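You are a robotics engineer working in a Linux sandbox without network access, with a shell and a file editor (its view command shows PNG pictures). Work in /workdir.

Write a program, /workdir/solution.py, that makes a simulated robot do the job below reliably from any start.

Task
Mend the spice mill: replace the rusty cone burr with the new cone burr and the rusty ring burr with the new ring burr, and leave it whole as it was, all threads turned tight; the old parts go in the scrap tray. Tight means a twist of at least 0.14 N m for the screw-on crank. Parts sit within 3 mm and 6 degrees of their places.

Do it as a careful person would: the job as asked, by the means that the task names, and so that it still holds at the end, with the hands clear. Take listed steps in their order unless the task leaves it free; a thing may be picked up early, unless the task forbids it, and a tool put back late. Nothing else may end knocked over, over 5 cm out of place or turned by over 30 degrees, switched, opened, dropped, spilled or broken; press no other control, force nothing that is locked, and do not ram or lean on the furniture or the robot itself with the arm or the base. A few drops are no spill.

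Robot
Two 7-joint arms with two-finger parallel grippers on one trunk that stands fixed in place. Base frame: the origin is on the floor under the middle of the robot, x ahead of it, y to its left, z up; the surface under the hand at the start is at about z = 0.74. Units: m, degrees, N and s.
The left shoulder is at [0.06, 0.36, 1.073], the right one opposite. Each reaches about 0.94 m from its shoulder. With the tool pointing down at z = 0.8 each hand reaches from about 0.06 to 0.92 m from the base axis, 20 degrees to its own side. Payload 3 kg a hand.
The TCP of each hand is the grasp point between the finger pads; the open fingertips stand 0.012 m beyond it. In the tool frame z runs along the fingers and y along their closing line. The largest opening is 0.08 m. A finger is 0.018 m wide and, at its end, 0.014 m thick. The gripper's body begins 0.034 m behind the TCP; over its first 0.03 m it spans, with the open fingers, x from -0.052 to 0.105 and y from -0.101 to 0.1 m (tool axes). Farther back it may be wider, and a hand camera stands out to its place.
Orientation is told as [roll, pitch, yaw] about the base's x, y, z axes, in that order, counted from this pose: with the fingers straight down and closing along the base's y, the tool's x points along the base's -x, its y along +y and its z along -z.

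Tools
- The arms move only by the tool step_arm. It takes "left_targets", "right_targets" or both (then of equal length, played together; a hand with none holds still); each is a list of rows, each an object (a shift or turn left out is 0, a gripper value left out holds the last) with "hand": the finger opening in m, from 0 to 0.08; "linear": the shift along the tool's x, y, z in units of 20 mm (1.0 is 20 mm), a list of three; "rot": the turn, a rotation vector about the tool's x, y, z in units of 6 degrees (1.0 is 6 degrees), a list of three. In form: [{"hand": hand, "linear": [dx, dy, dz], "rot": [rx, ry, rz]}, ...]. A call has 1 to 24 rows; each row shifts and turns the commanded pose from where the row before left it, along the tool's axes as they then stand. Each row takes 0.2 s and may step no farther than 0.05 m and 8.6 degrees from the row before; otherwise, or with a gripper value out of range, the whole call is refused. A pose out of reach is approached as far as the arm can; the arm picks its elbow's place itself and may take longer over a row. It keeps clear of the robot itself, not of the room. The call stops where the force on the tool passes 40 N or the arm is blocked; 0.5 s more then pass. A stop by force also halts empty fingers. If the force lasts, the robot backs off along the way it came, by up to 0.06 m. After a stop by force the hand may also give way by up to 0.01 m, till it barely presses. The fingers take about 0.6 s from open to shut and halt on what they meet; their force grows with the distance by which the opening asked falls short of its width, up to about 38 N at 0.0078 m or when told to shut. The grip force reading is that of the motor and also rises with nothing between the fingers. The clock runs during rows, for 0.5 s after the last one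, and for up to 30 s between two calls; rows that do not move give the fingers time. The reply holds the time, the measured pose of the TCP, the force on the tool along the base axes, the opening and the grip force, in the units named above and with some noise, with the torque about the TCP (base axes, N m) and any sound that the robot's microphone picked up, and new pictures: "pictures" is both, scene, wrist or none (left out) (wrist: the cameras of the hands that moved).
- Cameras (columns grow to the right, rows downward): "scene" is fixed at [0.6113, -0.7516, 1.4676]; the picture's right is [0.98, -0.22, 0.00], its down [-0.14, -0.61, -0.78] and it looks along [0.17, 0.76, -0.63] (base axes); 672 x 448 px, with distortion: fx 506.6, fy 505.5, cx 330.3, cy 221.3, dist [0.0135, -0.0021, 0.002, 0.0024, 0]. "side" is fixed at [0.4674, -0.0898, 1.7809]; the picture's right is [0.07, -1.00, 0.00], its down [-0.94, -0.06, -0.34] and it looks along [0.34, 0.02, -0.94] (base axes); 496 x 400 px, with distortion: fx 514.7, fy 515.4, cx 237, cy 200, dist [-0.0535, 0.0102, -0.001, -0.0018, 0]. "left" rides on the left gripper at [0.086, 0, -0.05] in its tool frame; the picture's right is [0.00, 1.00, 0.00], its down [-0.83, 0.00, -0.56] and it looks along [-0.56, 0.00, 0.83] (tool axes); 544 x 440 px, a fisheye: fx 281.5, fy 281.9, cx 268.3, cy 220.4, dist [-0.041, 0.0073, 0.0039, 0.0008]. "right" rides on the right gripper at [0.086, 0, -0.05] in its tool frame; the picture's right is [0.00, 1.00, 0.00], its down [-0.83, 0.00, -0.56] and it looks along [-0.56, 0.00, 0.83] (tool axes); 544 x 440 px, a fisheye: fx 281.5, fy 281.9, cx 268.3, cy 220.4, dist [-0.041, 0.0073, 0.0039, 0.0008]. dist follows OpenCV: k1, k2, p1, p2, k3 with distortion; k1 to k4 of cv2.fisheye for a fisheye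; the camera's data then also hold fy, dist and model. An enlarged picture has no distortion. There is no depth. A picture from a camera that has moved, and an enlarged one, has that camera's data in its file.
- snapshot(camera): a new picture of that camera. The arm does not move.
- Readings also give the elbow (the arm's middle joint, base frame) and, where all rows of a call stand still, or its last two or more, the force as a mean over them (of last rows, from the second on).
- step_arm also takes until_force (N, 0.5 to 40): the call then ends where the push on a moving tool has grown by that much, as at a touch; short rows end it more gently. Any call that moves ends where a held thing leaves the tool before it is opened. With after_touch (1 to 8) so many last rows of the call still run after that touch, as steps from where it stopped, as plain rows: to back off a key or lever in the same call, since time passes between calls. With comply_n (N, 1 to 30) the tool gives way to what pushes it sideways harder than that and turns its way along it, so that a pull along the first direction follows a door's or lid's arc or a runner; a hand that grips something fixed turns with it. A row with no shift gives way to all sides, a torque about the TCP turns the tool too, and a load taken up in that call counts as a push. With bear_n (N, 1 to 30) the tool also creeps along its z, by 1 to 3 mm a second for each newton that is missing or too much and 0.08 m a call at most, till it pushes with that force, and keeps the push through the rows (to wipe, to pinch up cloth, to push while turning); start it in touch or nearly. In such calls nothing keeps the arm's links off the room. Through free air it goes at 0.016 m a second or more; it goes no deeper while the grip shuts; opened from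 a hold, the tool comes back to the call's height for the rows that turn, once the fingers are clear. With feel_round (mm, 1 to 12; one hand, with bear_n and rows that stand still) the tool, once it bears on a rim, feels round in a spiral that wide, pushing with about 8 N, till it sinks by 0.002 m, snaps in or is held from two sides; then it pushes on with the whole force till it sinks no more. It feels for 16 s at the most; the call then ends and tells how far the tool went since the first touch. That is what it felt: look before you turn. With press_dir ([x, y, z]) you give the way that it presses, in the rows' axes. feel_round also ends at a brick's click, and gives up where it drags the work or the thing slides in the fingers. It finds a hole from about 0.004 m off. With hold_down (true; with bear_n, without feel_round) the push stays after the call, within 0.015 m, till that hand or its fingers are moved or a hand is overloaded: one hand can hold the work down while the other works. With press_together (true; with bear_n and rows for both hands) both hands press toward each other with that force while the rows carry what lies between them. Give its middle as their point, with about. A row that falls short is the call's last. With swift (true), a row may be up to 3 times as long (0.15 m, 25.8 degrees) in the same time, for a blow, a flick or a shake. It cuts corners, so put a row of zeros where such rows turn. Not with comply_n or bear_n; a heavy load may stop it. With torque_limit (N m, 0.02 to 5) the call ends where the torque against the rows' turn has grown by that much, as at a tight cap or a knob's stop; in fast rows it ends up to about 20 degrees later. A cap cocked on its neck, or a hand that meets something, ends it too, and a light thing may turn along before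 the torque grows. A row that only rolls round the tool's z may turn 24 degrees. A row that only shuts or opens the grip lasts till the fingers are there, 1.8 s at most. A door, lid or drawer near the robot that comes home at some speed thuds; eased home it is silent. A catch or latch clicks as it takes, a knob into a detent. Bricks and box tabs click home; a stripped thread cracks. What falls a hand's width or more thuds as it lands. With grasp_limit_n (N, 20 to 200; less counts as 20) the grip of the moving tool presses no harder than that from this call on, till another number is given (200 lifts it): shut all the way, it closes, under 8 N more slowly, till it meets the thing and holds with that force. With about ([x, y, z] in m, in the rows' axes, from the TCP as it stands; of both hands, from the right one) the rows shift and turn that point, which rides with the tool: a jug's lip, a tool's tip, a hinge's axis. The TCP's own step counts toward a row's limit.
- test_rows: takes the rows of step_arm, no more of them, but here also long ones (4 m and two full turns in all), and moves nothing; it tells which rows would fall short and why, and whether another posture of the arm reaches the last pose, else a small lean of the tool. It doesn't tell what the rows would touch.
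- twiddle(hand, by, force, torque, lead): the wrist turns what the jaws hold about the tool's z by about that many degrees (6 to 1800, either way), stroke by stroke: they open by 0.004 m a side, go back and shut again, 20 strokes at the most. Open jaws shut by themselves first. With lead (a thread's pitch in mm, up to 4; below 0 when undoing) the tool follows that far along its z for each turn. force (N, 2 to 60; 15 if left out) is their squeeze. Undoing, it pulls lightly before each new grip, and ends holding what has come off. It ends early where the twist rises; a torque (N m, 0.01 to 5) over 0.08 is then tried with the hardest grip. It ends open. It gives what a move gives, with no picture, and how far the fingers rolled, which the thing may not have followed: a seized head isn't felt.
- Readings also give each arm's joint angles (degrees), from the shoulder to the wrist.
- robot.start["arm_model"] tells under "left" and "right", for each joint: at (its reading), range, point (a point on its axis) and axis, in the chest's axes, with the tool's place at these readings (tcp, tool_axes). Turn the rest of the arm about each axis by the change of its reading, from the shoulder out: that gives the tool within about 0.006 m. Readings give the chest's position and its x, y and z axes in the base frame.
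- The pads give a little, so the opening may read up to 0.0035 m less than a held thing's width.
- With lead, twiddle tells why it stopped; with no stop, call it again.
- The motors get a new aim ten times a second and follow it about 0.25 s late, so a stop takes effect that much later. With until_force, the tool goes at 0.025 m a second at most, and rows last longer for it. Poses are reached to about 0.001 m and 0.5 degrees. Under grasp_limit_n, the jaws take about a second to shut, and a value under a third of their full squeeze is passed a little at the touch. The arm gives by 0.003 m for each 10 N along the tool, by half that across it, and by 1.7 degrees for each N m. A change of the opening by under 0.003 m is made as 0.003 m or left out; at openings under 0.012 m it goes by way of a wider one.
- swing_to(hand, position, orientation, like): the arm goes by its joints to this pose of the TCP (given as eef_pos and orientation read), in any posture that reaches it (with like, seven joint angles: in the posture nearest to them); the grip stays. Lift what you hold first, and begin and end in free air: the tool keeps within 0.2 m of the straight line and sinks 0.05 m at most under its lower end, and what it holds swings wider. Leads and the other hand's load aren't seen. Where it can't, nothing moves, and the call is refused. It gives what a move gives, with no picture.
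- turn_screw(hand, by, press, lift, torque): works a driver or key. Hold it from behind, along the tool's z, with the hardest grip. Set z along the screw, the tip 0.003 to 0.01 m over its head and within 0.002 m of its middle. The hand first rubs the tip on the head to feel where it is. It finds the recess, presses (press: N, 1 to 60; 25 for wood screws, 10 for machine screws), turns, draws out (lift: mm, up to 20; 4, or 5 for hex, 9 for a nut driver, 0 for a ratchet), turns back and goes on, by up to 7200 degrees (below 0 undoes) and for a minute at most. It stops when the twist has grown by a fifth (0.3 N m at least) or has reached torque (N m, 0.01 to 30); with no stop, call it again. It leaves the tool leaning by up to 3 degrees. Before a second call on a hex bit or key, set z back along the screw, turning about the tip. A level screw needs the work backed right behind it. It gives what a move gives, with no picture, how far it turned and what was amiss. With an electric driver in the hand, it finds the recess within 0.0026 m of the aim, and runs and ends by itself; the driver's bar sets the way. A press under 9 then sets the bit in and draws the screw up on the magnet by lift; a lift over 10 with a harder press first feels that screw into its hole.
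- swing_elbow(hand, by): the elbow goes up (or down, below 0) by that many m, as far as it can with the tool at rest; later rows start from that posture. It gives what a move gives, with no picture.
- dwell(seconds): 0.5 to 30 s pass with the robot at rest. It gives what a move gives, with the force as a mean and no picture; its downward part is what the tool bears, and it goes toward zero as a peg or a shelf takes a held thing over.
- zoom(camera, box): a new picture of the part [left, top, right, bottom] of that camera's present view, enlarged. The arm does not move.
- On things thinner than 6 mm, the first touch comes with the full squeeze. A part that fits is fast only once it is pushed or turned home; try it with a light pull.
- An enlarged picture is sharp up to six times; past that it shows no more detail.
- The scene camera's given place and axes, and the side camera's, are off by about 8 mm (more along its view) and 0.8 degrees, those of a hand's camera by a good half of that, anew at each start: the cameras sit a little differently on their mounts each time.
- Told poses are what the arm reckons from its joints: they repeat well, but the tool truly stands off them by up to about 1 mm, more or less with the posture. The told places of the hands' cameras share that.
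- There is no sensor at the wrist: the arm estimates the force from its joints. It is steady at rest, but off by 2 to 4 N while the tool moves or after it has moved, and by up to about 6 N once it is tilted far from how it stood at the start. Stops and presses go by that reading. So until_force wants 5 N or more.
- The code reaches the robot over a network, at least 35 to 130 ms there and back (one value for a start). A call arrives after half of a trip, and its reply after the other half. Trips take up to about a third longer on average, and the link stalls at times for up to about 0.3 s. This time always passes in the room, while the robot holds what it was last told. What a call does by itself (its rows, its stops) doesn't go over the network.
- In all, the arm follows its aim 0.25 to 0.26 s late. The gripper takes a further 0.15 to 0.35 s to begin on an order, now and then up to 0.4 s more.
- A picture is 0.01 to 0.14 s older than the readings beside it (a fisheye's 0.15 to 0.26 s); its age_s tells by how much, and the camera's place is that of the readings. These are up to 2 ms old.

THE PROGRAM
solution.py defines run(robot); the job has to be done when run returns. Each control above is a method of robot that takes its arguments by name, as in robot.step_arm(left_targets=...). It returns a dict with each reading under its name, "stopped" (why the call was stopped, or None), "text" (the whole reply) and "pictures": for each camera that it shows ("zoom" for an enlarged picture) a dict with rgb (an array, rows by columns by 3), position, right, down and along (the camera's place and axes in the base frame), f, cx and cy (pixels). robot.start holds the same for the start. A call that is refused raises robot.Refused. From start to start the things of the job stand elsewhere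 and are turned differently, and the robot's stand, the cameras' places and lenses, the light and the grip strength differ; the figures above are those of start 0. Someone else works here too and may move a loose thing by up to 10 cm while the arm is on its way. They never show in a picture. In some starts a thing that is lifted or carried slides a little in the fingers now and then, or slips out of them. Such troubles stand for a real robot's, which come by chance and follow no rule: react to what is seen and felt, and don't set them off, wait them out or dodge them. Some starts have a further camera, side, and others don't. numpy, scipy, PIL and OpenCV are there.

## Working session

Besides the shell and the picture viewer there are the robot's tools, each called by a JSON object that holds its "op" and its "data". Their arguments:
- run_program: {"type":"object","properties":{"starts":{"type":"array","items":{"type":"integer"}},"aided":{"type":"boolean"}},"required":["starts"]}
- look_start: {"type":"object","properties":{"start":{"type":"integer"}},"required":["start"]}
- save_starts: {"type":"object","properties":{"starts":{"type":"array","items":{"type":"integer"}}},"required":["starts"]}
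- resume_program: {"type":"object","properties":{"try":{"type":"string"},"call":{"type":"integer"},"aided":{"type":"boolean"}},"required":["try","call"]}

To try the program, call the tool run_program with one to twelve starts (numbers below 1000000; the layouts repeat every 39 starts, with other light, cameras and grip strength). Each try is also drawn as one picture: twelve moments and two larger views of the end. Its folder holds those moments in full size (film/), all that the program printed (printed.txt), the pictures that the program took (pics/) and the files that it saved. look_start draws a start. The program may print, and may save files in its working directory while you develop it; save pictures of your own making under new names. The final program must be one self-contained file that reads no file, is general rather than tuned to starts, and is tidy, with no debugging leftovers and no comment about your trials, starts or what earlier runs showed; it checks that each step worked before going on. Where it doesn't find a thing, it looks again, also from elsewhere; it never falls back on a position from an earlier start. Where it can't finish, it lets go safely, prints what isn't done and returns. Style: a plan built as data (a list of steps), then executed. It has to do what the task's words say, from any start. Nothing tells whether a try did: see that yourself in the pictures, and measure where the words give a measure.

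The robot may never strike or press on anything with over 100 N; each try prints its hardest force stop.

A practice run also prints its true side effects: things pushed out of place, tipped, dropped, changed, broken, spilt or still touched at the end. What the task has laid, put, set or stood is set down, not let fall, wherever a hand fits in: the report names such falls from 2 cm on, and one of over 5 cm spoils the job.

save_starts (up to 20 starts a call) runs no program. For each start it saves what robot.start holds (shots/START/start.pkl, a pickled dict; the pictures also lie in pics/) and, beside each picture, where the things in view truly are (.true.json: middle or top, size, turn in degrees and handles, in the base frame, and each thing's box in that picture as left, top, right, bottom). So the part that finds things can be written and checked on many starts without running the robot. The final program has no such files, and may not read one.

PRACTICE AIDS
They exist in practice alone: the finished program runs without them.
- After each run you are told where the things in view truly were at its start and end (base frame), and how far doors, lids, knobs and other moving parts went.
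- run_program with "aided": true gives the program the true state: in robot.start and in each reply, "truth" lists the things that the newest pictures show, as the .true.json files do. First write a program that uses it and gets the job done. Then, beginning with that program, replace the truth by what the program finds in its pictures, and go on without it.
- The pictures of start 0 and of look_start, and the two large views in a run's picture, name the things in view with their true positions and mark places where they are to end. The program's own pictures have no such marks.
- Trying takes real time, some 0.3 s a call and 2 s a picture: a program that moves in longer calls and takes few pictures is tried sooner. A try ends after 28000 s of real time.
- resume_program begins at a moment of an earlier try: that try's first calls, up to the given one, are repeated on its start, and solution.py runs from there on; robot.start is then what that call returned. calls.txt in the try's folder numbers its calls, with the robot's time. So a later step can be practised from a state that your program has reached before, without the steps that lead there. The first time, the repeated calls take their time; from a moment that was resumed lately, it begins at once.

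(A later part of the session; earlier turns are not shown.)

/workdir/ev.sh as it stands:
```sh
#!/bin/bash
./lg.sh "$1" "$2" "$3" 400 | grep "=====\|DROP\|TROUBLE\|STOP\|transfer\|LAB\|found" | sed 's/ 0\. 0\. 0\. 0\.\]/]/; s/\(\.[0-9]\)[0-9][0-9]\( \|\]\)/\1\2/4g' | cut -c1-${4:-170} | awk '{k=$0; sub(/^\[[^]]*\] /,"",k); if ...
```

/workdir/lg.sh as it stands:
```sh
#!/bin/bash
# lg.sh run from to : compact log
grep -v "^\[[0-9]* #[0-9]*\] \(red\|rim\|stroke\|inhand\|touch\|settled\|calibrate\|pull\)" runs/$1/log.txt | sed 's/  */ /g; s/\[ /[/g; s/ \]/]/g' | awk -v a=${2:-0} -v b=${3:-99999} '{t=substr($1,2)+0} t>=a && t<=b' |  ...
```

{"op": "run_program", "data": {"starts": [78,90,96,89,93,84,95,97,117,118,119,120]}}

```text
start 78: the program ran to its end; ended at 708 s after 457 calls; force stops 0; side effects: none; picture: runs/044_start78/film.png
truly, at the start (base frame, m): spice mill middle [0.791, -0.103, 0.824], turned -87.0 degrees; new cone burr middle [0.72, -0.309, 0.761], turned 37.0 degrees; new ring burr middle [0.71, -0.221, 0.752], turned -17.0 degrees; hopper middle [0.794, -0.103, 0.865], turned -87.0 degrees; screw-on crank middle [0.824, -0.102, 0.915], turned -87.0 degrees; rusty cone burr middle [0.794, -0.103, 0.849], turned -87.0 degrees; rusty ring burr middle [0.794, -0.103, 0.84], turned -87.0 degrees; scrap top [0.775, 0.17, 0.744], turned -90.0 degrees; scrap tray middle [0.775, 0.17, 0.752], turned -90.0 degrees
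truly, at the end (base frame, m): spice mill middle [0.791, -0.103, 0.824], turned -87.0 degrees; new cone burr middle [0.794, -0.104, 0.849], turned 28.0 degrees; new ring burr middle [0.794, -0.104, 0.84], turned -7.0 degrees; hopper middle [0.794, -0.103, 0.865], turned -88.0 degrees; screw-on crank middle [0.824, -0.103, 0.915], turned -89.0 degrees; rusty cone burr middle [0.823, 0.144, 0.765], turned -17.0 degrees; rusty ring burr middle [0.734, 0.17, 0.756], turned -68.0 degrees; scrap top [0.775, 0.17, 0.744], turned -90.0 degrees
The mill is mended.

start 90: the program ran to its end; ended at 1467 s after 801 calls; force stops 0; side effects: none; picture: runs/044_start90/film.png
truly, at the start (base frame, m): spice mill middle [0.588, 0.016, 0.824], turned -93.0 degrees; new cone burr middle [0.561, -0.196, 0.761], turned 177.0 degrees; new ring burr middle [0.705, -0.119, 0.752], turned -79.0 degrees; hopper middle [0.591, 0.016, 0.865], turned -93.0 degrees; screw-on crank middle [0.621, 0.014, 0.915], turned -93.0 degrees; rusty cone burr middle [0.591, 0.016, 0.849], turned -93.0 degrees; rusty ring burr middle [0.591, 0.016, 0.84], turned -93.0 degrees; scrap top [0.725, 0.27, 0.744], turned -90.0 degrees; scrap tray middle [0.725, 0.27, 0.752], turned -90.0 degrees
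truly, at the end (base frame, m): spice mill middle [0.588, 0.016, 0.824], turned -93.0 degrees; new cone burr middle [0.591, 0.015, 0.849], turned 157.0 degrees; new ring burr middle [0.592, 0.016, 0.84], turned -84.0 degrees; hopper middle [0.591, 0.016, 0.865], turned 85.0 degrees; screw-on crank middle [0.621, 0.014, 0.915], turned -94.0 degrees; rusty cone burr middle [0.676, 0.297, 0.765], turned 53.0 degrees; rusty ring burr middle [0.726, 0.287, 0.756], turned -22.0 degrees; scrap top [0.725, 0.27, 0.744], turned -90.0 degrees
Trying again: the right arm was stopped: stopped in row 6 (right hand): the held thing left the tool; the commanded pose is now the measured one.
Trying again: the right arm was stopped: stopped in row 4 (right hand): the held thing left the tool; the commanded pose is now the measured one.
Trying again: the right arm was stopped: stopped in row 8 (right hand): the held thing left the tool; the commanded pose is now the measured one.
Trying again: the right arm was stopped: stopped in row 23 (right hand): the held thing left the tool; the commanded pose is now the measured one.
Trying again: the hopper has been moved.
The mill is mended.

start 96: the program ran to its end; ended at 974 s after 626 calls; force stops 0; side effects: none; picture: runs/044_start96/film.png
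truly, at the start (base frame, m): spice mill middle [0.464, 0.031, 0.824], turned -87.0 degrees; new cone burr middle [0.591, -0.096, 0.761], turned 33.0 degrees; new ring burr middle [0.579, -0.226, 0.752], turned -25.0 degrees; hopper middle [0.467, 0.031, 0.865], turned -87.0 degrees; screw-on crank middle [0.498, 0.033, 0.915], turned -87.0 degrees; rusty cone burr middle [0.467, 0.031, 0.849], turned -87.0 degrees; rusty ring burr middle [0.467, 0.031, 0.84], turned -87.0 degrees; scrap top [0.575, 0.27, 0.744], turned -90.0 degrees; scrap tray middle [0.575, 0.27, 0.752], turned -90.0 degrees
truly, at the end (base frame, m): spice mill middle [0.464, 0.031, 0.824], turned -87.0 degrees; new cone burr middle [0.468, 0.03, 0.849], turned -106.0 degrees; new ring burr middle [0.467, 0.03, 0.84], turned -24.0 degrees; hopper middle [0.467, 0.03, 0.865], turned -86.0 degrees; screw-on crank middle [0.498, 0.032, 0.915], turned -87.0 degrees; rusty cone burr middle [0.624, 0.243, 0.765], turned -121.0 degrees; rusty ring burr middle [0.577, 0.288, 0.756], turned -6.0 degrees; scrap top [0.575, 0.27, 0.744], turned -90.0 degrees; scrap tray middle [0.575, 0.27, 0.752], turned -90.0 degrees
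Trying again: the right arm was stopped: stopped in row 20 (right hand): the held thing left the tool; the commanded pose is now the measured one.
Trying again: the right arm was stopped: stopped in row 5 (right hand): the held thing left the tool; the commanded pose is now the measured one.
The mill is mended.

start 89: the program ran to its end; ended at 679 s after 467 calls; force stops 0; side effects: none; picture: runs/044_start89/film.png
truly, at the start (base frame, m): spice mill middle [0.532, 0.027, 0.824], turned -138.0 degrees; new cone burr middle [0.579, -0.119, 0.761], turned -67.0 degrees; new ring burr middle [0.478, -0.266, 0.752], turned 7.0 degrees; hopper middle [0.534, 0.025, 0.865], turned -138.0 degrees; screw-on crank middle [0.555, 0.002, 0.915], turned -138.0 degrees; rusty cone burr middle [0.534, 0.025, 0.849], turned -138.0 degrees; rusty ring burr middle [0.534, 0.025, 0.84], turned -138.0 degrees; scrap top [0.575, 0.27, 0.744], turned -90.0 degrees; scrap tray middle [0.575, 0.27, 0.752], turned -90.0 degrees
truly, at the end (base frame, m): spice mill middle [0.532, 0.027, 0.824], turned -138.0 degrees; new cone burr middle [0.535, 0.025, 0.849], turned -67.0 degrees; new ring burr middle [0.534, 0.024, 0.84], turned 9.0 degrees; hopper middle [0.535, 0.024, 0.865], turned -139.0 degrees; screw-on crank middle [0.554, 0.001, 0.915], turned -140.0 degrees; rusty cone burr middle [0.622, 0.243, 0.765], turned 154.0 degrees; rusty ring burr middle [0.575, 0.288, 0.756], turned -58.0 degrees; scrap top [0.575, 0.27, 0.744], turned -90.0 degrees; scrap tray middle [0.575, 0.27, 0.752], turned -90.0 degrees
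The mill is mended.

start 93: the program ran to its end; ended at 1680 s after 833 calls; force stops 0; side effects: none; picture: runs/044_start93/film.png
truly, at the start (base frame, m): spice mill middle [0.538, -0.092, 0.824], turned -87.0 degrees; new cone burr middle [0.67, -0.219, 0.761], turned 177.0 degrees; new ring burr middle [0.469, -0.332, 0.752], turned 143.0 degrees; hopper middle [0.541, -0.091, 0.865], turned -87.0 degrees; screw-on crank middle [0.571, -0.09, 0.915], turned -87.0 degrees; rusty cone burr middle [0.541, -0.091, 0.849], turned -87.0 degrees; rusty ring burr middle [0.541, -0.091, 0.84], turned -87.0 degrees; scrap top [0.625, 0.22, 0.744], turned -90.0 degrees
truly, at the end (base frame, m): spice mill middle [0.538, -0.091, 0.824], turned -88.0 degrees; new cone burr middle [0.541, -0.091, 0.849], turned 178.0 degrees; new ring burr middle [0.541, -0.091, 0.84], turned 142.0 degrees; hopper middle [0.541, -0.09, 0.865], turned -88.0 degrees; screw-on crank middle [0.571, -0.091, 0.915], turned -89.0 degrees; rusty cone burr middle [0.576, 0.193, 0.765], turned 119.0 degrees; rusty ring burr middle [0.626, 0.238, 0.756], turned -18.0 degrees; scrap top [0.625, 0.22, 0.744], turned -90.0 degrees; scrap tray middle [0.625, 0.22, 0.752], turned -90.0 degrees
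Trying again: the hopper is not in the right hand.
Trying again: the right arm was stopped: stopped in row 22 (right hand): the held thing left the tool; the commanded pose is now the measured one.
Trying again: the hopper is not where it was.
Trying again: the hopper is not where it was.
Trying again: the right arm was stopped: stopped in row 6 (right hand): the held thing left the tool; the commanded pose is now the measured one.
The mill is mended.

start 84: the program ran to its end; ended at 781 s after 532 calls; force stops 0; side effects: none; picture: runs/044_start84/film.png
truly, at the start (base frame, m): spice mill middle [0.726, -0.084, 0.824], turned -84.0 degrees; new cone burr middle [0.597, -0.133, 0.761], turned 43.0 degrees; new ring burr middle [0.606, -0.23, 0.752], turned -78.0 degrees; hopper middle [0.729, -0.084, 0.865], turned -84.0 degrees; screw-on crank middle [0.759, -0.081, 0.915], turned -84.0 degrees; rusty cone burr middle [0.729, -0.084, 0.849], turned -84.0 degrees; rusty ring burr middle [0.729, -0.084, 0.84], turned -84.0 degrees; scrap top [0.725, 0.17, 0.744], turned -90.0 degrees; scrap tray middle [0.725, 0.17, 0.752], turned -90.0 degrees
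truly, at the end (base frame, m): spice mill middle [0.726, -0.084, 0.824], turned -85.0 degrees; new cone burr middle [0.73, -0.083, 0.849], turned 52.0 degrees; new ring burr middle [0.73, -0.083, 0.84], turned -98.0 degrees; hopper middle [0.73, -0.083, 0.865], turned -84.0 degrees; screw-on crank middle [0.76, -0.081, 0.915], turned -85.0 degrees; rusty cone burr middle [0.678, 0.142, 0.765], turned -138.0 degrees; rusty ring burr middle [0.725, 0.187, 0.756], turned -85.0 degrees; scrap top [0.725, 0.17, 0.744], turned -90.0 degrees
Trying again: the left arm was stopped: stopped in row 7 (left hand): the held thing left the tool; the commanded pose is now the measured one.
Trying again: the new ring is not where it was.
Trying again: the right arm was stopped: stopped in row 4 (right hand): the held thing left the tool; the commanded pose is now the measured one.
The mill is mended.

start 95: the program ran to its end; ended at 800 s after 510 calls; force stops 0; side effects: none; picture: runs/044_start95/film.png
truly, at the start (base frame, m): spice mill middle [0.633, -0.096, 0.824], turned -36.0 degrees; new cone burr middle [0.794, -0.245, 0.761], turned 75.0 degrees; new ring burr middle [0.726, -0.391, 0.752], turned -18.0 degrees; hopper middle [0.635, -0.093, 0.865], turned -36.0 degrees; screw-on crank middle [0.652, -0.069, 0.915], turned -36.0 degrees; rusty cone burr middle [0.635, -0.093, 0.849], turned -36.0 degrees; rusty ring burr middle [0.635, -0.093, 0.84], turned -36.0 degrees; scrap top [0.725, 0.17, 0.744], turned -90.0 degrees; scrap tray middle [0.725, 0.17, 0.752], turned -90.0 degrees
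truly, at the end (base frame, m): spice mill middle [0.633, -0.095, 0.824], turned -36.0 degrees; new cone burr middle [0.635, -0.093, 0.849], turned -28.0 degrees; new ring burr middle [0.635, -0.093, 0.84], turned -8.0 degrees; hopper middle [0.635, -0.092, 0.865], turned -35.0 degrees; screw-on crank middle [0.653, -0.069, 0.915], turned -37.0 degrees; rusty cone burr middle [0.678, 0.142, 0.765], turned 136.0 degrees; rusty ring burr middle [0.723, 0.188, 0.756], turned -6.0 degrees; scrap top [0.725, 0.17, 0.744], turned -90.0 degrees
Trying again: the new cone sits askew in the hand.
The mill is mended.

start 97: the program ran to its end; ended at 677 s after 463 calls; force stops 0; side effects: none; picture: runs/044_start97/film.png
truly, at the start (base frame, m): spice mill middle [0.741, -0.13, 0.824], turned -135.0 degrees; new cone burr middle [0.752, -0.412, 0.761], turned 12.0 degrees; new ring burr middle [0.745, -0.3, 0.752], turned -84.0 degrees; hopper middle [0.743, -0.132, 0.865], turned -135.0 degrees; screw-on crank middle [0.765, -0.153, 0.915], turned -135.0 degrees; rusty cone burr middle [0.743, -0.132, 0.849], turned -135.0 degrees; rusty ring burr middle [0.743, -0.132, 0.84], turned -135.0 degrees; scrap top [0.725, 0.17, 0.744], turned -90.0 degrees
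truly, at the end (base frame, m): spice mill middle [0.741, -0.13, 0.824], turned -135.0 degrees; new cone burr middle [0.743, -0.132, 0.849], turned 16.0 degrees; new ring burr middle [0.743, -0.132, 0.84], turned -84.0 degrees; hopper middle [0.743, -0.132, 0.865], turned -135.0 degrees; screw-on crank middle [0.765, -0.153, 0.915], turned -136.0 degrees; rusty cone burr middle [0.686, 0.142, 0.765], turned -106.0 degrees; rusty ring burr middle [0.725, 0.152, 0.756], turned -65.0 degrees; scrap top [0.726, 0.169, 0.744], turned -90.0 degrees
The mill is mended.

start 117: the program ran to its end; ended at 870 s after 550 calls; force stops 0; side effects: none; picture: runs/044_start117/film.png
truly, at the start (base frame, m): spice mill middle [0.791, -0.104, 0.824], turned -87.0 degrees; new cone burr middle [0.72, -0.309, 0.761], turned 37.0 degrees; new ring burr middle [0.71, -0.221, 0.752], turned -17.0 degrees; hopper middle [0.794, -0.104, 0.865], turned -87.0 degrees; screw-on crank middle [0.824, -0.102, 0.915], turned -87.0 degrees; rusty cone burr middle [0.794, -0.104, 0.849], turned -87.0 degrees; rusty ring burr middle [0.794, -0.104, 0.84], turned -87.0 degrees; scrap top [0.775, 0.17, 0.744], turned -90.0 degrees
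truly, at the end (base frame, m): spice mill middle [0.791, -0.104, 0.824], turned -88.0 degrees; new cone burr middle [0.794, -0.104, 0.849], turned 110.0 degrees; new ring burr middle [0.794, -0.104, 0.84], turned -6.0 degrees; hopper middle [0.795, -0.104, 0.865], turned -89.0 degrees; screw-on crank middle [0.824, -0.103, 0.915], turned -89.0 degrees; rusty cone burr middle [0.824, 0.144, 0.765], turned -20.0 degrees; rusty ring burr middle [0.735, 0.171, 0.756], turned -68.0 degrees; scrap top [0.775, 0.17, 0.744], turned -90.0 degrees
Trying again: the right arm was stopped: stopped in row 11 (right hand): the held thing left the tool; the commanded pose is now the measured one.
Trying again: the new cone is not where it was.
Trying again: the right arm was stopped: stopped in row 5 (right hand): the held thing left the tool; the commanded pose is now the measured one.
Trying again: the right arm was stopped: stopped in row 5 (right hand): the held thing left the tool; the commanded pose is now the measured one.
Trying again: the crank has been moved.
Trying again: the crank is not where it was.
The mill is mended.

start 118: the program ran to its end; ended at 727 s after 476 calls; force stops 0; side effects: none; picture: runs/044_start118/film.png
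truly, at the start (base frame, m): spice mill middle [0.569, -0.043, 0.824], turned -82.0 degrees; new cone burr middle [0.773, -0.311, 0.761], turned -4.0 degrees; new ring burr middle [0.65, -0.191, 0.752], turned 51.0 degrees; hopper middle [0.572, -0.042, 0.865], turned -82.0 degrees; screw-on crank middle [0.602, -0.038, 0.915], turned -82.0 degrees; rusty cone burr middle [0.572, -0.042, 0.849], turned -82.0 degrees; rusty ring burr middle [0.572, -0.042, 0.84], turned -82.0 degrees; scrap top [0.675, 0.27, 0.744], turned -90.0 degrees
truly, at the end (base frame, m): spice mill middle [0.569, -0.042, 0.824], turned -83.0 degrees; new cone burr middle [0.572, -0.041, 0.849], turned -5.0 degrees; new ring burr middle [0.571, -0.041, 0.84], turned 52.0 degrees; hopper middle [0.572, -0.041, 0.865], turned -83.0 degrees; screw-on crank middle [0.602, -0.039, 0.915], turned -84.0 degrees; rusty cone burr middle [0.626, 0.243, 0.765], turned 167.0 degrees; rusty ring burr middle [0.676, 0.289, 0.756], turned -12.0 degrees; scrap top [0.675, 0.27, 0.744], turned -90.0 degrees; scrap tray middle [0.675, 0.27, 0.752], turned -90.0 degrees
The mill is mended.

start 119: the program ran to its end; ended at 664 s after 458 calls; force stops 0; side effects: none; picture: runs/044_start119/film.png
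truly, at the start (base frame, m): spice mill middle [0.556, -0.112, 0.824], turned -80.0 degrees; new cone burr middle [0.738, -0.172, 0.761], turned 80.0 degrees; new ring burr middle [0.437, -0.256, 0.752], turned 108.0 degrees; hopper middle [0.559, -0.112, 0.865], turned -80.0 degrees; screw-on crank middle [0.589, -0.106, 0.915], turned -80.0 degrees; rusty cone burr middle [0.559, -0.112, 0.849], turned -80.0 degrees; rusty ring burr middle [0.559, -0.112, 0.84], turned -80.0 degrees; scrap top [0.675, 0.12, 0.744], turned -90.0 degrees
truly, at the end (base frame, m): spice mill middle [0.556, -0.112, 0.824], turned -80.0 degrees; new cone burr middle [0.559, -0.111, 0.849], turned 81.0 degrees; new ring burr middle [0.559, -0.111, 0.84], turned 109.0 degrees; hopper middle [0.559, -0.111, 0.865], turned -80.0 degrees; screw-on crank middle [0.589, -0.107, 0.915], turned -81.0 degrees; rusty cone burr middle [0.629, 0.092, 0.765], turned -100.0 degrees; rusty ring burr middle [0.675, 0.138, 0.756], turned -20.0 degrees; scrap top [0.675, 0.12, 0.744], turned -90.0 degrees
The mill is mended.

start 120: the program ran to its end; ended at 783 s after 507 calls; force stops 0; side effects: none; picture: runs/044_start120/film.png
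truly, at the start (base frame, m): spice mill middle [0.649, -0.116, 0.824], turned -104.0 degrees; new cone burr middle [0.596, -0.326, 0.761], turned -107.0 degrees; new ring burr middle [0.778, -0.186, 0.752], turned -175.0 degrees; hopper middle [0.652, -0.117, 0.865], turned -104.0 degrees; screw-on crank middle [0.681, -0.124, 0.915], turned -104.0 degrees; rusty cone burr middle [0.652, -0.117, 0.849], turned -104.0 degrees; rusty ring burr middle [0.652, -0.117, 0.84], turned -104.0 degrees; scrap top [0.675, 0.22, 0.744], turned -90.0 degrees
truly, at the end (base frame, m): spice mill middle [0.649, -0.116, 0.824], turned -104.0 degrees; new cone burr middle [0.652, -0.117, 0.849], turned -137.0 degrees; new ring burr middle [0.652, -0.117, 0.84], turned -15.0 degrees; hopper middle [0.653, -0.117, 0.865], turned -104.0 degrees; screw-on crank middle [0.681, -0.125, 0.915], turned -106.0 degrees; rusty cone burr middle [0.628, 0.194, 0.765], turned 56.0 degrees; rusty ring burr middle [0.675, 0.239, 0.756], turned -84.0 degrees; scrap top [0.675, 0.22, 0.744], turned -90.0 degrees
The mill is mended.
```

```bash
cd /workdir && ls runs | tail -13 && ./ev.sh 044_start90 0 99999 150 | head -60
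```

```text
043_start7
044_start117
044_start118
044_start119
044_start120
044_start78
044_start84
044_start89
044_start90
044_start93
044_start95
044_start96
044_start97
[4 #9] found mill table 0.54 [0.592 0.013 0.742 -3.0]
[77 #53] found tray table 0.55 [0.723 0.269 0.74 0.08]
[83 #59] found new ring table 0.65 [0.705 -0.119 0.74 0.]
[83 #61] found new cone table 0.67 [0.561 -0.196 0.74 0.]
[83 #61] transfer crank right [0.591 0.016 0.914 72.0 0.] 0 1.0 table
[243 #150] transfer hopper right [0.591 0.016 0.903 87.1 0.] 0 1.0 table
[270 #167] STOP step_arm stopped in row 6 (right hand): the held thing left the tool; the commanded pose is now the
[270 #167] TROUBLE the right arm was stopped: stopped in row 6 (right hand): the held thing left the tool; the commanded pose is now the measured one
[277 #173] found hopper table 0.76 [0.653 -0.259 0.802 87.0 -180. 0. 0. 0.]
[277 #173] transfer hopper right [0.653 -0.259 0.797 127.0 -27.] 1 1 table
[337 #204] found hopper table 0.6 [0.502 -0.45 0.766 3.81 -67. 0. 0. 0.]
[337 #204] transfer hopper right [0.494 -0.451 0.769 3.81 35.] 0 0.1 table
[390 #232] found hopper table 0.63 [0.489 -0.458 0.766 3.08 -67. 0. 0. 0.]
[390 #232] transfer hopper right [0.481 -0.459 0.769 3.08 35.] 0 0.1 table
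[412 #244] STOP step_arm stopped in row 4 (right hand): the held thing left the tool; the commanded pose is now the
[412 #244] TROUBLE the right arm was stopped: stopped in row 4 (right hand): the held thing left the tool; the commanded pose is now the measured one
[434 #254] found hopper table 0.63 [0.498 -0.419 0.766 -38.5 -67. 0. 0. 0.]
[434 #254] transfer hopper right [0.458 -0.388 0.787 141.4 62.] -1 1 table
[486 #280] found hopper table 0.84 [0.49 -0.457 0.74 26.424]
[496 #283] transfer rusty ring left [0.591 0.016 0.85 10. 45.] 0 1.0 tray
[544 #313] transfer rusty cone left [0.591 0.015 0.865 10. 45.] 0 1.0 tray
[601 #345] transfer new cone right [0.561 -0.196 0.777 0. 45.] 0 1.0 mill
[644 #373] transfer new ring right [0.705 -0.119 0.762 -50. 45.] 0 1.0 mill
[663 #385] STOP step_arm stopped in row 8 (right hand): the held thing left the tool; the commanded pose is now the
[663 #385] TROUBLE the right arm was stopped: stopped in row 8 (right hand): the held thing left the tool; the commanded pose is now the measured one
[671 #394] found new ring table 0.63 [0.698 -0.14 0.74 0.]
[671 #394] transfer new ring right [0.698 -0.14 0.762 -50. 45.] 0 1.0 mill
[724 #424] transfer hopper right [0.49 -0.457 0.809 26.424 0.] 0 1.0 mill
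[749 #437] STOP step_arm stopped in row 23 (right hand): the held thing left the tool; the commanded pose is now th
[749 #437] TROUBLE the right arm was stopped: stopped in row 23 (right hand): the held thing left the tool; the commanded pose is now the measured one
[1152 #560] found hopper table 0.65 [0.605 0.016 0.848 -90.77 -35.0 0. 0. 0.]
[1152 #560] transfer hopper right [0.605 0.048 0.893 89.23 30.0] -1 1 table
[1168 #563] TROUBLE the hopper has been moved
[1172 #566] transfer hopper right [0.59 0.029 0.913 95.581 9.7] -1 0.5 table
[1221 #595] found hopper table 0.86 [0.486 -0.21 0.74 1.231]
[1221 #595] transfer hopper right [0.486 -0.21 0.809 1.231 0.] 0 1.0 mill
[1267 #621] transfer crank right [0.661 -0.385 0.758 29.6 0.] 0 1.0 mill
```

View /workdir/runs/044_start93/film.png

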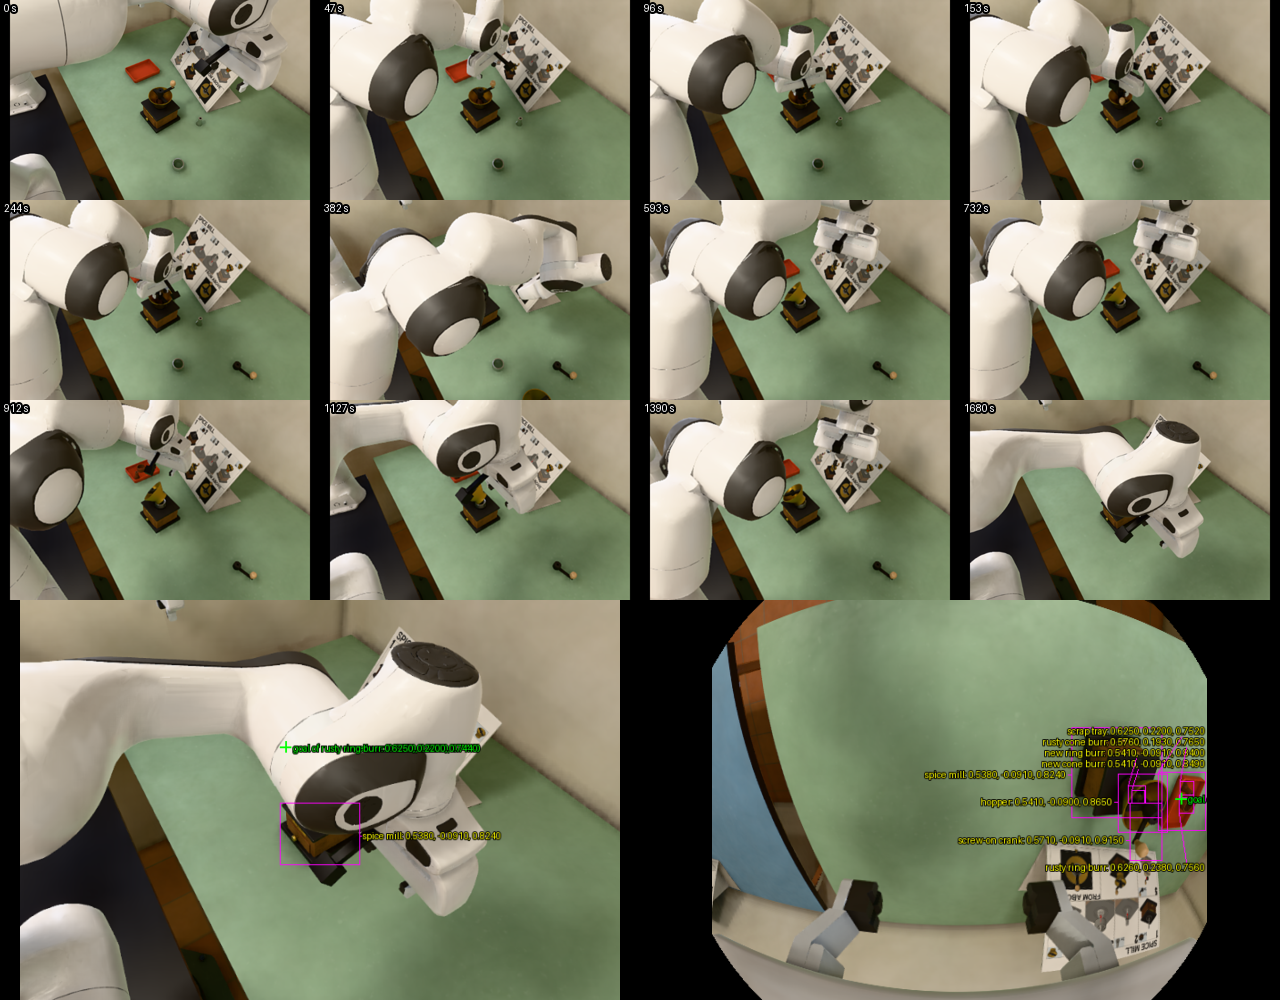

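```bash
cd /workdir && ./lg.sh 044_start93 540 1500 170 | head -90
```

```text
[593 #359] find hopper table [0.54 -0.091 0.828] 0.54 [0.546 -0.094 0.855 -55.255 -59.331 0. 0. 0.]
[593 #363] found hopper table 0.54 [0.546 -0.094 0.855 -55.255 -59.331 0. 0. 0.]
[593 #363] transfer hopper right [0.519 -0.055 0.883 124.745 54.331] -1 1 table
[631 #366] sight hopper 0.26 [-0.502 -2.187 -0.101 3.422 10.105 0. 0. 0.]
[631 #366] TROUBLE the hopper is not where it was
[639 #374] find hopper table [0.54 -0.091 0.828] 0.53 [0.545 -0.097 0.869 -55.17 -53.249 0. 0. 0.]
[709 #391] find hopper table [0.54 -0.091 0.828] 0.54 [0.544 -0.097 0.869 -55.216 -53.339 0. 0. 0.]
[728 #398] find hopper table [0.54 -0.091 0.828] 0.62 [0.545 -0.096 0.862 -55.731 -56.782 0. 0. 0.]
[798 #420] find hopper table [0.54 -0.091 0.828] 0.58 [0.544 -0.098 0.867 -55.803 -53.039 0. 0. 0.]
[836 #432] find hopper table [0.54 -0.091 0.828] 0.52 [0.559 -0.086 0.848 -59.424 -59.873 0. 0. 0.]
[836 #437] found hopper table 0.47 [0.545 -0.096 0.862 -55.731 -56.782 0. 0. 0.]
[836 #437] transfer hopper right [0.519 -0.057 0.892 124.269 51.782] -1 1 table
[882 #440] sight hopper 0.27 [3.688 -7.695 -14.523 0.362 -0.306 0. 0. 0.]
[882 #440] TROUBLE the hopper is not where it was
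[890 #448] find hopper table [0.54 -0.091 0.828] 0.54 [0.545 -0.097 0.87 -55.021 -53.447 0. 0. 0.]
[926 #457] find hopper table [0.54 -0.091 0.828] 0.51 [0.545 -0.097 0.87 -55.461 -53.158 0. 0. 0.]
[960 #465] find hopper table [0.54 -0.091 0.828] 0.52 [0.545 -0.097 0.869 -55.107 -53.537 0. 0. 0.]
[986 #473] find hopper table [0.54 -0.091 0.828] 0.62 [0.545 -0.096 0.862 -55.502 -56.444 0. 0. 0.]
[1063 #495] find hopper table [0.54 -0.091 0.828] 0.58 [0.544 -0.097 0.867 -55.41 -52.976 0. 0. 0.]
[1102 #507] find hopper table [0.54 -0.091 0.828] 0.52 [0.558 -0.087 0.849 -59.622 -59.384 0. 0. 0.]
[1195 #533] find hopper mill [0.54 -0.091 0.834] 0.39 [0.537 -0.088 0.854 -77.643 0. 0. -28.66 -17.826]
[1195 #534] find hopper table [0.54 -0.091 0.828] 0.4 [0.531 -0.088 0.85 -79.624 0. 0. -27.593 -10.078]
[1195 #534] find hopper table [0.54 -0.091 0.828] 0.77 [0.546 -0.091 0.863 -48.477 -46.772 0. 0. 0.]
[1195 #539] found hopper table 0.47 [0.546 -0.091 0.863 -48.477 -46.772 0. 0. 0.]
[1234 #542] transfer hopper right [0.52 -0.061 0.901 131.523 29.772] -1 0.5 table
[1240 #545] sight hopper 0.53 [-1.823 -6.265 5.479 -6.875 -6.29 0. 0. 0.]
[1244 #549] sight hopper 0.58 [0.345 0.063 -0.146 -0.068 -0.008 0. 0. 0.]
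[1253 #555] STOP step_arm stopped in row 6 (right hand): the held thing left the tool; the commanded pose is now the
[1253 #555] HEARD heard: thud
[1253 #555] TROUBLE the right arm was stopped: stopped in row 6 (right hand): the held thing left the tool; the commanded pose is now the measured one
[1261 #563] find hopper table [0.54 -0.091 0.828] 0.48 [0.546 -0.085 0.844 -51.094 0. 0. -25.819 -26.226]
[1261 #563] find hopper table [0.54 -0.091 0.828] 0.41 [0.531 -0.034 0.855 76.125 -48.206 0. 0. 0.]
[1298 #573] find hopper table [0.54 -0.091 0.828] 0.52 [0.54 -0.087 0.847 -53.254 0. 0. -27.527 -23.53]
[1333 #581] find hopper table [0.54 -0.091 0.828] 0.43 [0.539 -0.088 0.841 -51.21 0. 0. -27.262 -21.515]
[1360 #589] find hopper table [0.54 -0.091 0.828] 0.56 [0.54 -0.089 0.851 -49.935 -37.906 0. 0. 0.]
[1360 #594] found hopper table 0.56 [0.54 -0.089 0.851 -49.935 -37.906 0. 0. 0.]
[1360 #594] transfer hopper right [0.519 -0.063 0.895 130.065 32.906] -1 1 table
[1406 #597] sight hopper 0.6 [0.35 0.17 -1.091 0.149 0.334 0. 0. 0.]
[1410 #601] sight hopper 0.63 [0.175 -0.159 -0.34 -0.217 0.157 0. 0. 0.]
[1421 #608] put hopper table [0.485 0.105 0.795 180. -4.509]
[1446 #622] find hopper table [0.474 0.1 0.74] 0.89 [0.484 0.105 0.74 -7.229 0. 0. 0. 0.]
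[1446 #622] find hopper table [0.474 0.1 0.74] 0.4 [0.494 0.127 0.75 67.094 -31.764 0. 0. 0.]
[1446 #622] find hopper table [0.474 0.1 0.74] 0.36 [0.46 0.09 0.823 8.773 -180. 0. 19.007 -26.157]
[1446 #622] found hopper table 0.89 [0.484 0.105 0.74 -7.229 0. 0. 0. 0.]
[1446 #622] transfer hopper right [0.484 0.105 0.809 172.771 0.] 0 1.0 mill
[1458 #625] sight hopper 0.88 [0.315 -0.471 0. 0.056 0. 0. 0. 0.]
[1463 #629] sight hopper 0.8 [0.436 -0.177 0. 0. 0. 0. 0. 0.]
[1474 #636] put hopper mill [0.54 -0.091 0.889 92.746 0.]
[1478 #638] sight mill 0.5 [0.212 0. 0. -0.142 0. 0. 0. 0.]
[1491 #647] sight hopper 0.73 [0.315 0.212 0. -0.31 0. 0. 0. 0.]
[1492 #648] transfer crank right [0.661 -0.455 0.758 29.54 0.] 0 1.0 mill
[1498 #651] sight crank 0.61 [0.305 0.295 0. -0.381 0. 0. 0. 0.]
```

```bash
cd /workdir && ./lg.sh 044_start90 740 1230 170 | head -60; echo; ./ev.sh 044_start117 0 9999 150 | tail -22
```

```text
[744 #436] put hopper mill [0.591 0.016 0.889 86.792 0.]
[749 #437] STOP step_arm stopped in row 23 (right hand): the held thing left the tool; the commanded pose is now th
[749 #437] TROUBLE the right arm was stopped: stopped in row 23 (right hand): the held thing left the tool; the commanded pose is now the measured one
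[797 #454] find hopper mill [0.591 0.016 0.834] 0.36 [0.593 0.006 0.856 96.337 0. 0. -25.396 -4.118]
[839 #466] find hopper mill [0.591 0.016 0.834] 0.36 [0.593 0.006 0.854 96.454 0. 0. -19.318 -2.942]
[902 #488] find hopper table [0.591 0.016 0.828] 0.36 [0.601 -0.054 0.851 -69.79 -52.276 0. 0. 0.]
[1152 #560] find hopper table [0.591 0.016 0.828] 0.65 [0.605 0.016 0.848 -90.77 -35.013 0. 0. 0.]
[1152 #560] found hopper table 0.65 [0.605 0.016 0.848 -90.77 -35.013 0. 0. 0.]
[1152 #560] transfer hopper right [0.605 0.048 0.893 89.23 30.013] -1 1 table
[1168 #563] sight hopper 0.48 [-12.712 -11.504 16.381 6.35 8.247 0. 0. 0.]
[1168 #563] TROUBLE the hopper has been moved
[1172 #566] transfer hopper right [0.59 0.029 0.913 95.581 9.765] -1 0.5 table
[1177 #569] sight hopper 0.53 [0.121 -2.625 2.153 -0.669 -2.544 0. 0. 0.]
[1182 #573] sight hopper 0.56 [-0.027 0.013 0.267 -0.111 -0.008 0. 0. 0.]
[1192 #580] put hopper table [0.485 -0.21 0.795 180. -19.552]
[1221 #595] find hopper table [0.482 -0.212 0.74] 0.86 [0.486 -0.21 0.74 1.231 0. 0. 0. 0.]
[1221 #595] find hopper table [0.482 -0.212 0.74] 0.39 [0.459 -0.215 0.819 -7.401 -180. 0. 6.862 -32.207]
[1221 #595] found hopper table 0.86 [0.486 -0.21 0.74 1.231 0. 0. 0. 0.]
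[1221 #595] transfer hopper right [0.486 -0.21 0.809 1.231 0.] 0 1.0 mill

[342 #190] transfer rusty ring left [0.794 -0.103 0.85 -180. 45.] 0 1.0 tray
[388 #219] transfer rusty cone left [0.794 -0.104 0.865 -210. 45.] 0 1.0 tray
[440 #252] transfer new cone right [0.72 -0.31 0.777 -80. 45.] 0 1.0 mill
[445 #255] TROUBLE the new cone is not where it was
[454 #261] found new cone table 0.79 [0.674 -0.368 0.74 0.]
[454 #261] transfer new cone right [0.674 -0.368 0.777 30. 45.] 0 1.0 mill
[478 #276] STOP step_arm stopped in row 5 (right hand): the held thing left the tool; the commanded pose is now the
[478 #276] TROUBLE the right arm was stopped: stopped in row 5 (right hand): the held thing left the tool; the commanded pose is now the measured one
[484 #282] found new cone table 0.77 [0.693 -0.332 0.74 0.]
[484 #282] transfer new cone right [0.693 -0.332 0.777 -40. 45.] 0 1.0 mill
[527 #308] transfer new ring right [0.711 -0.222 0.762 -130. 45.] 0 1.0 mill
[546 #321] STOP step_arm stopped in row 5 (right hand): the held thing left the tool; the commanded pose is now the
[546 #321] TROUBLE the right arm was stopped: stopped in row 5 (right hand): the held thing left the tool; the commanded pose is now the measured one
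[556 #327] found new ring table 0.63 [0.709 -0.214 0.74 0.]
[556 #327] transfer new ring right [0.709 -0.214 0.762 -110. 45.] 0 1.0 mill
[600 #356] transfer hopper right [0.556 -0.105 0.809 -0.2 0.] 0 1.0 mill
[640 #381] transfer crank right [0.558 -0.457 0.758 113.2 0.] 0 1.0 mill
[646 #384] TROUBLE the crank has been moved
[650 #387] transfer crank right [0.544 -0.468 0.758 -63.8 0.] 0 1.0 mill
[662 #394] TROUBLE the crank is not where it was
[670 #400] found crank table 0.72 [0.494 -0.509 0.74 399.055]
[670 #400] transfer crank right [0.494 -0.509 0.758 144.0 0.] 0 1.0 mill
```

```bash
cd /workdir && ./lg.sh 044_start117 236 262 170 | head; ./lg.sh 044_start117 636 690 170; cat ed.py
```

```text
[238 #141] sight crank 0.59 [0.545 -0.119 0. 0.8 0. 0. 0. 0.]
[250 #148] put crank table [0.555 -0.455 0.758 120. -28.]
[638 #380] sight hopper 0.74 [0.249 0.093 0. -0.128 0. 0. 0. 0.]
[640 #381] transfer crank right [0.558 -0.457 0.758 113.287 0.] 0 1.0 mill
[646 #384] sight crank 0.31 [-14.741 -10.947 0. -177.155 0. 0. 0. 0.]
[646 #384] TROUBLE the crank has been moved
[650 #387] transfer crank right [0.544 -0.468 0.758 -63.869 0.] 0 1.0 mill
[659 #391] sight crank 0.33 [0.903 -1.707 0. -0.583 0. 0. 0. 0.]
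[662 #394] sight crank 0.23 [8.705 -3.409 0. -20.583 0. 0. 0. 0.]
[662 #394] TROUBLE the crank is not where it was
[670 #400] find crank table [0.522 -0.492 0.74] 0.72 [0.494 -0.509 0.74 399.055 0. 0. 0. 0.]
[670 #400] find crank table [0.522 -0.492 0.74] 0.47 [0.492 -0.506 0.764 222.636 -167. 0. 0. 0.]
[670 #400] found crank table 0.72 [0.494 -0.509 0.74 399.055 0. 0. 0. 0.]
[670 #400] transfer crank right [0.494 -0.509 0.758 144.055 0.] 0 1.0 mill
def sub(f,*pairs):
    f='/workdir/src/'+f; s=open(f).read()
    for a,b in pairs:
        assert s.count(a)>=1,(f,a); s=s.replace(a,b)
    open(f,'w').write(s)
```

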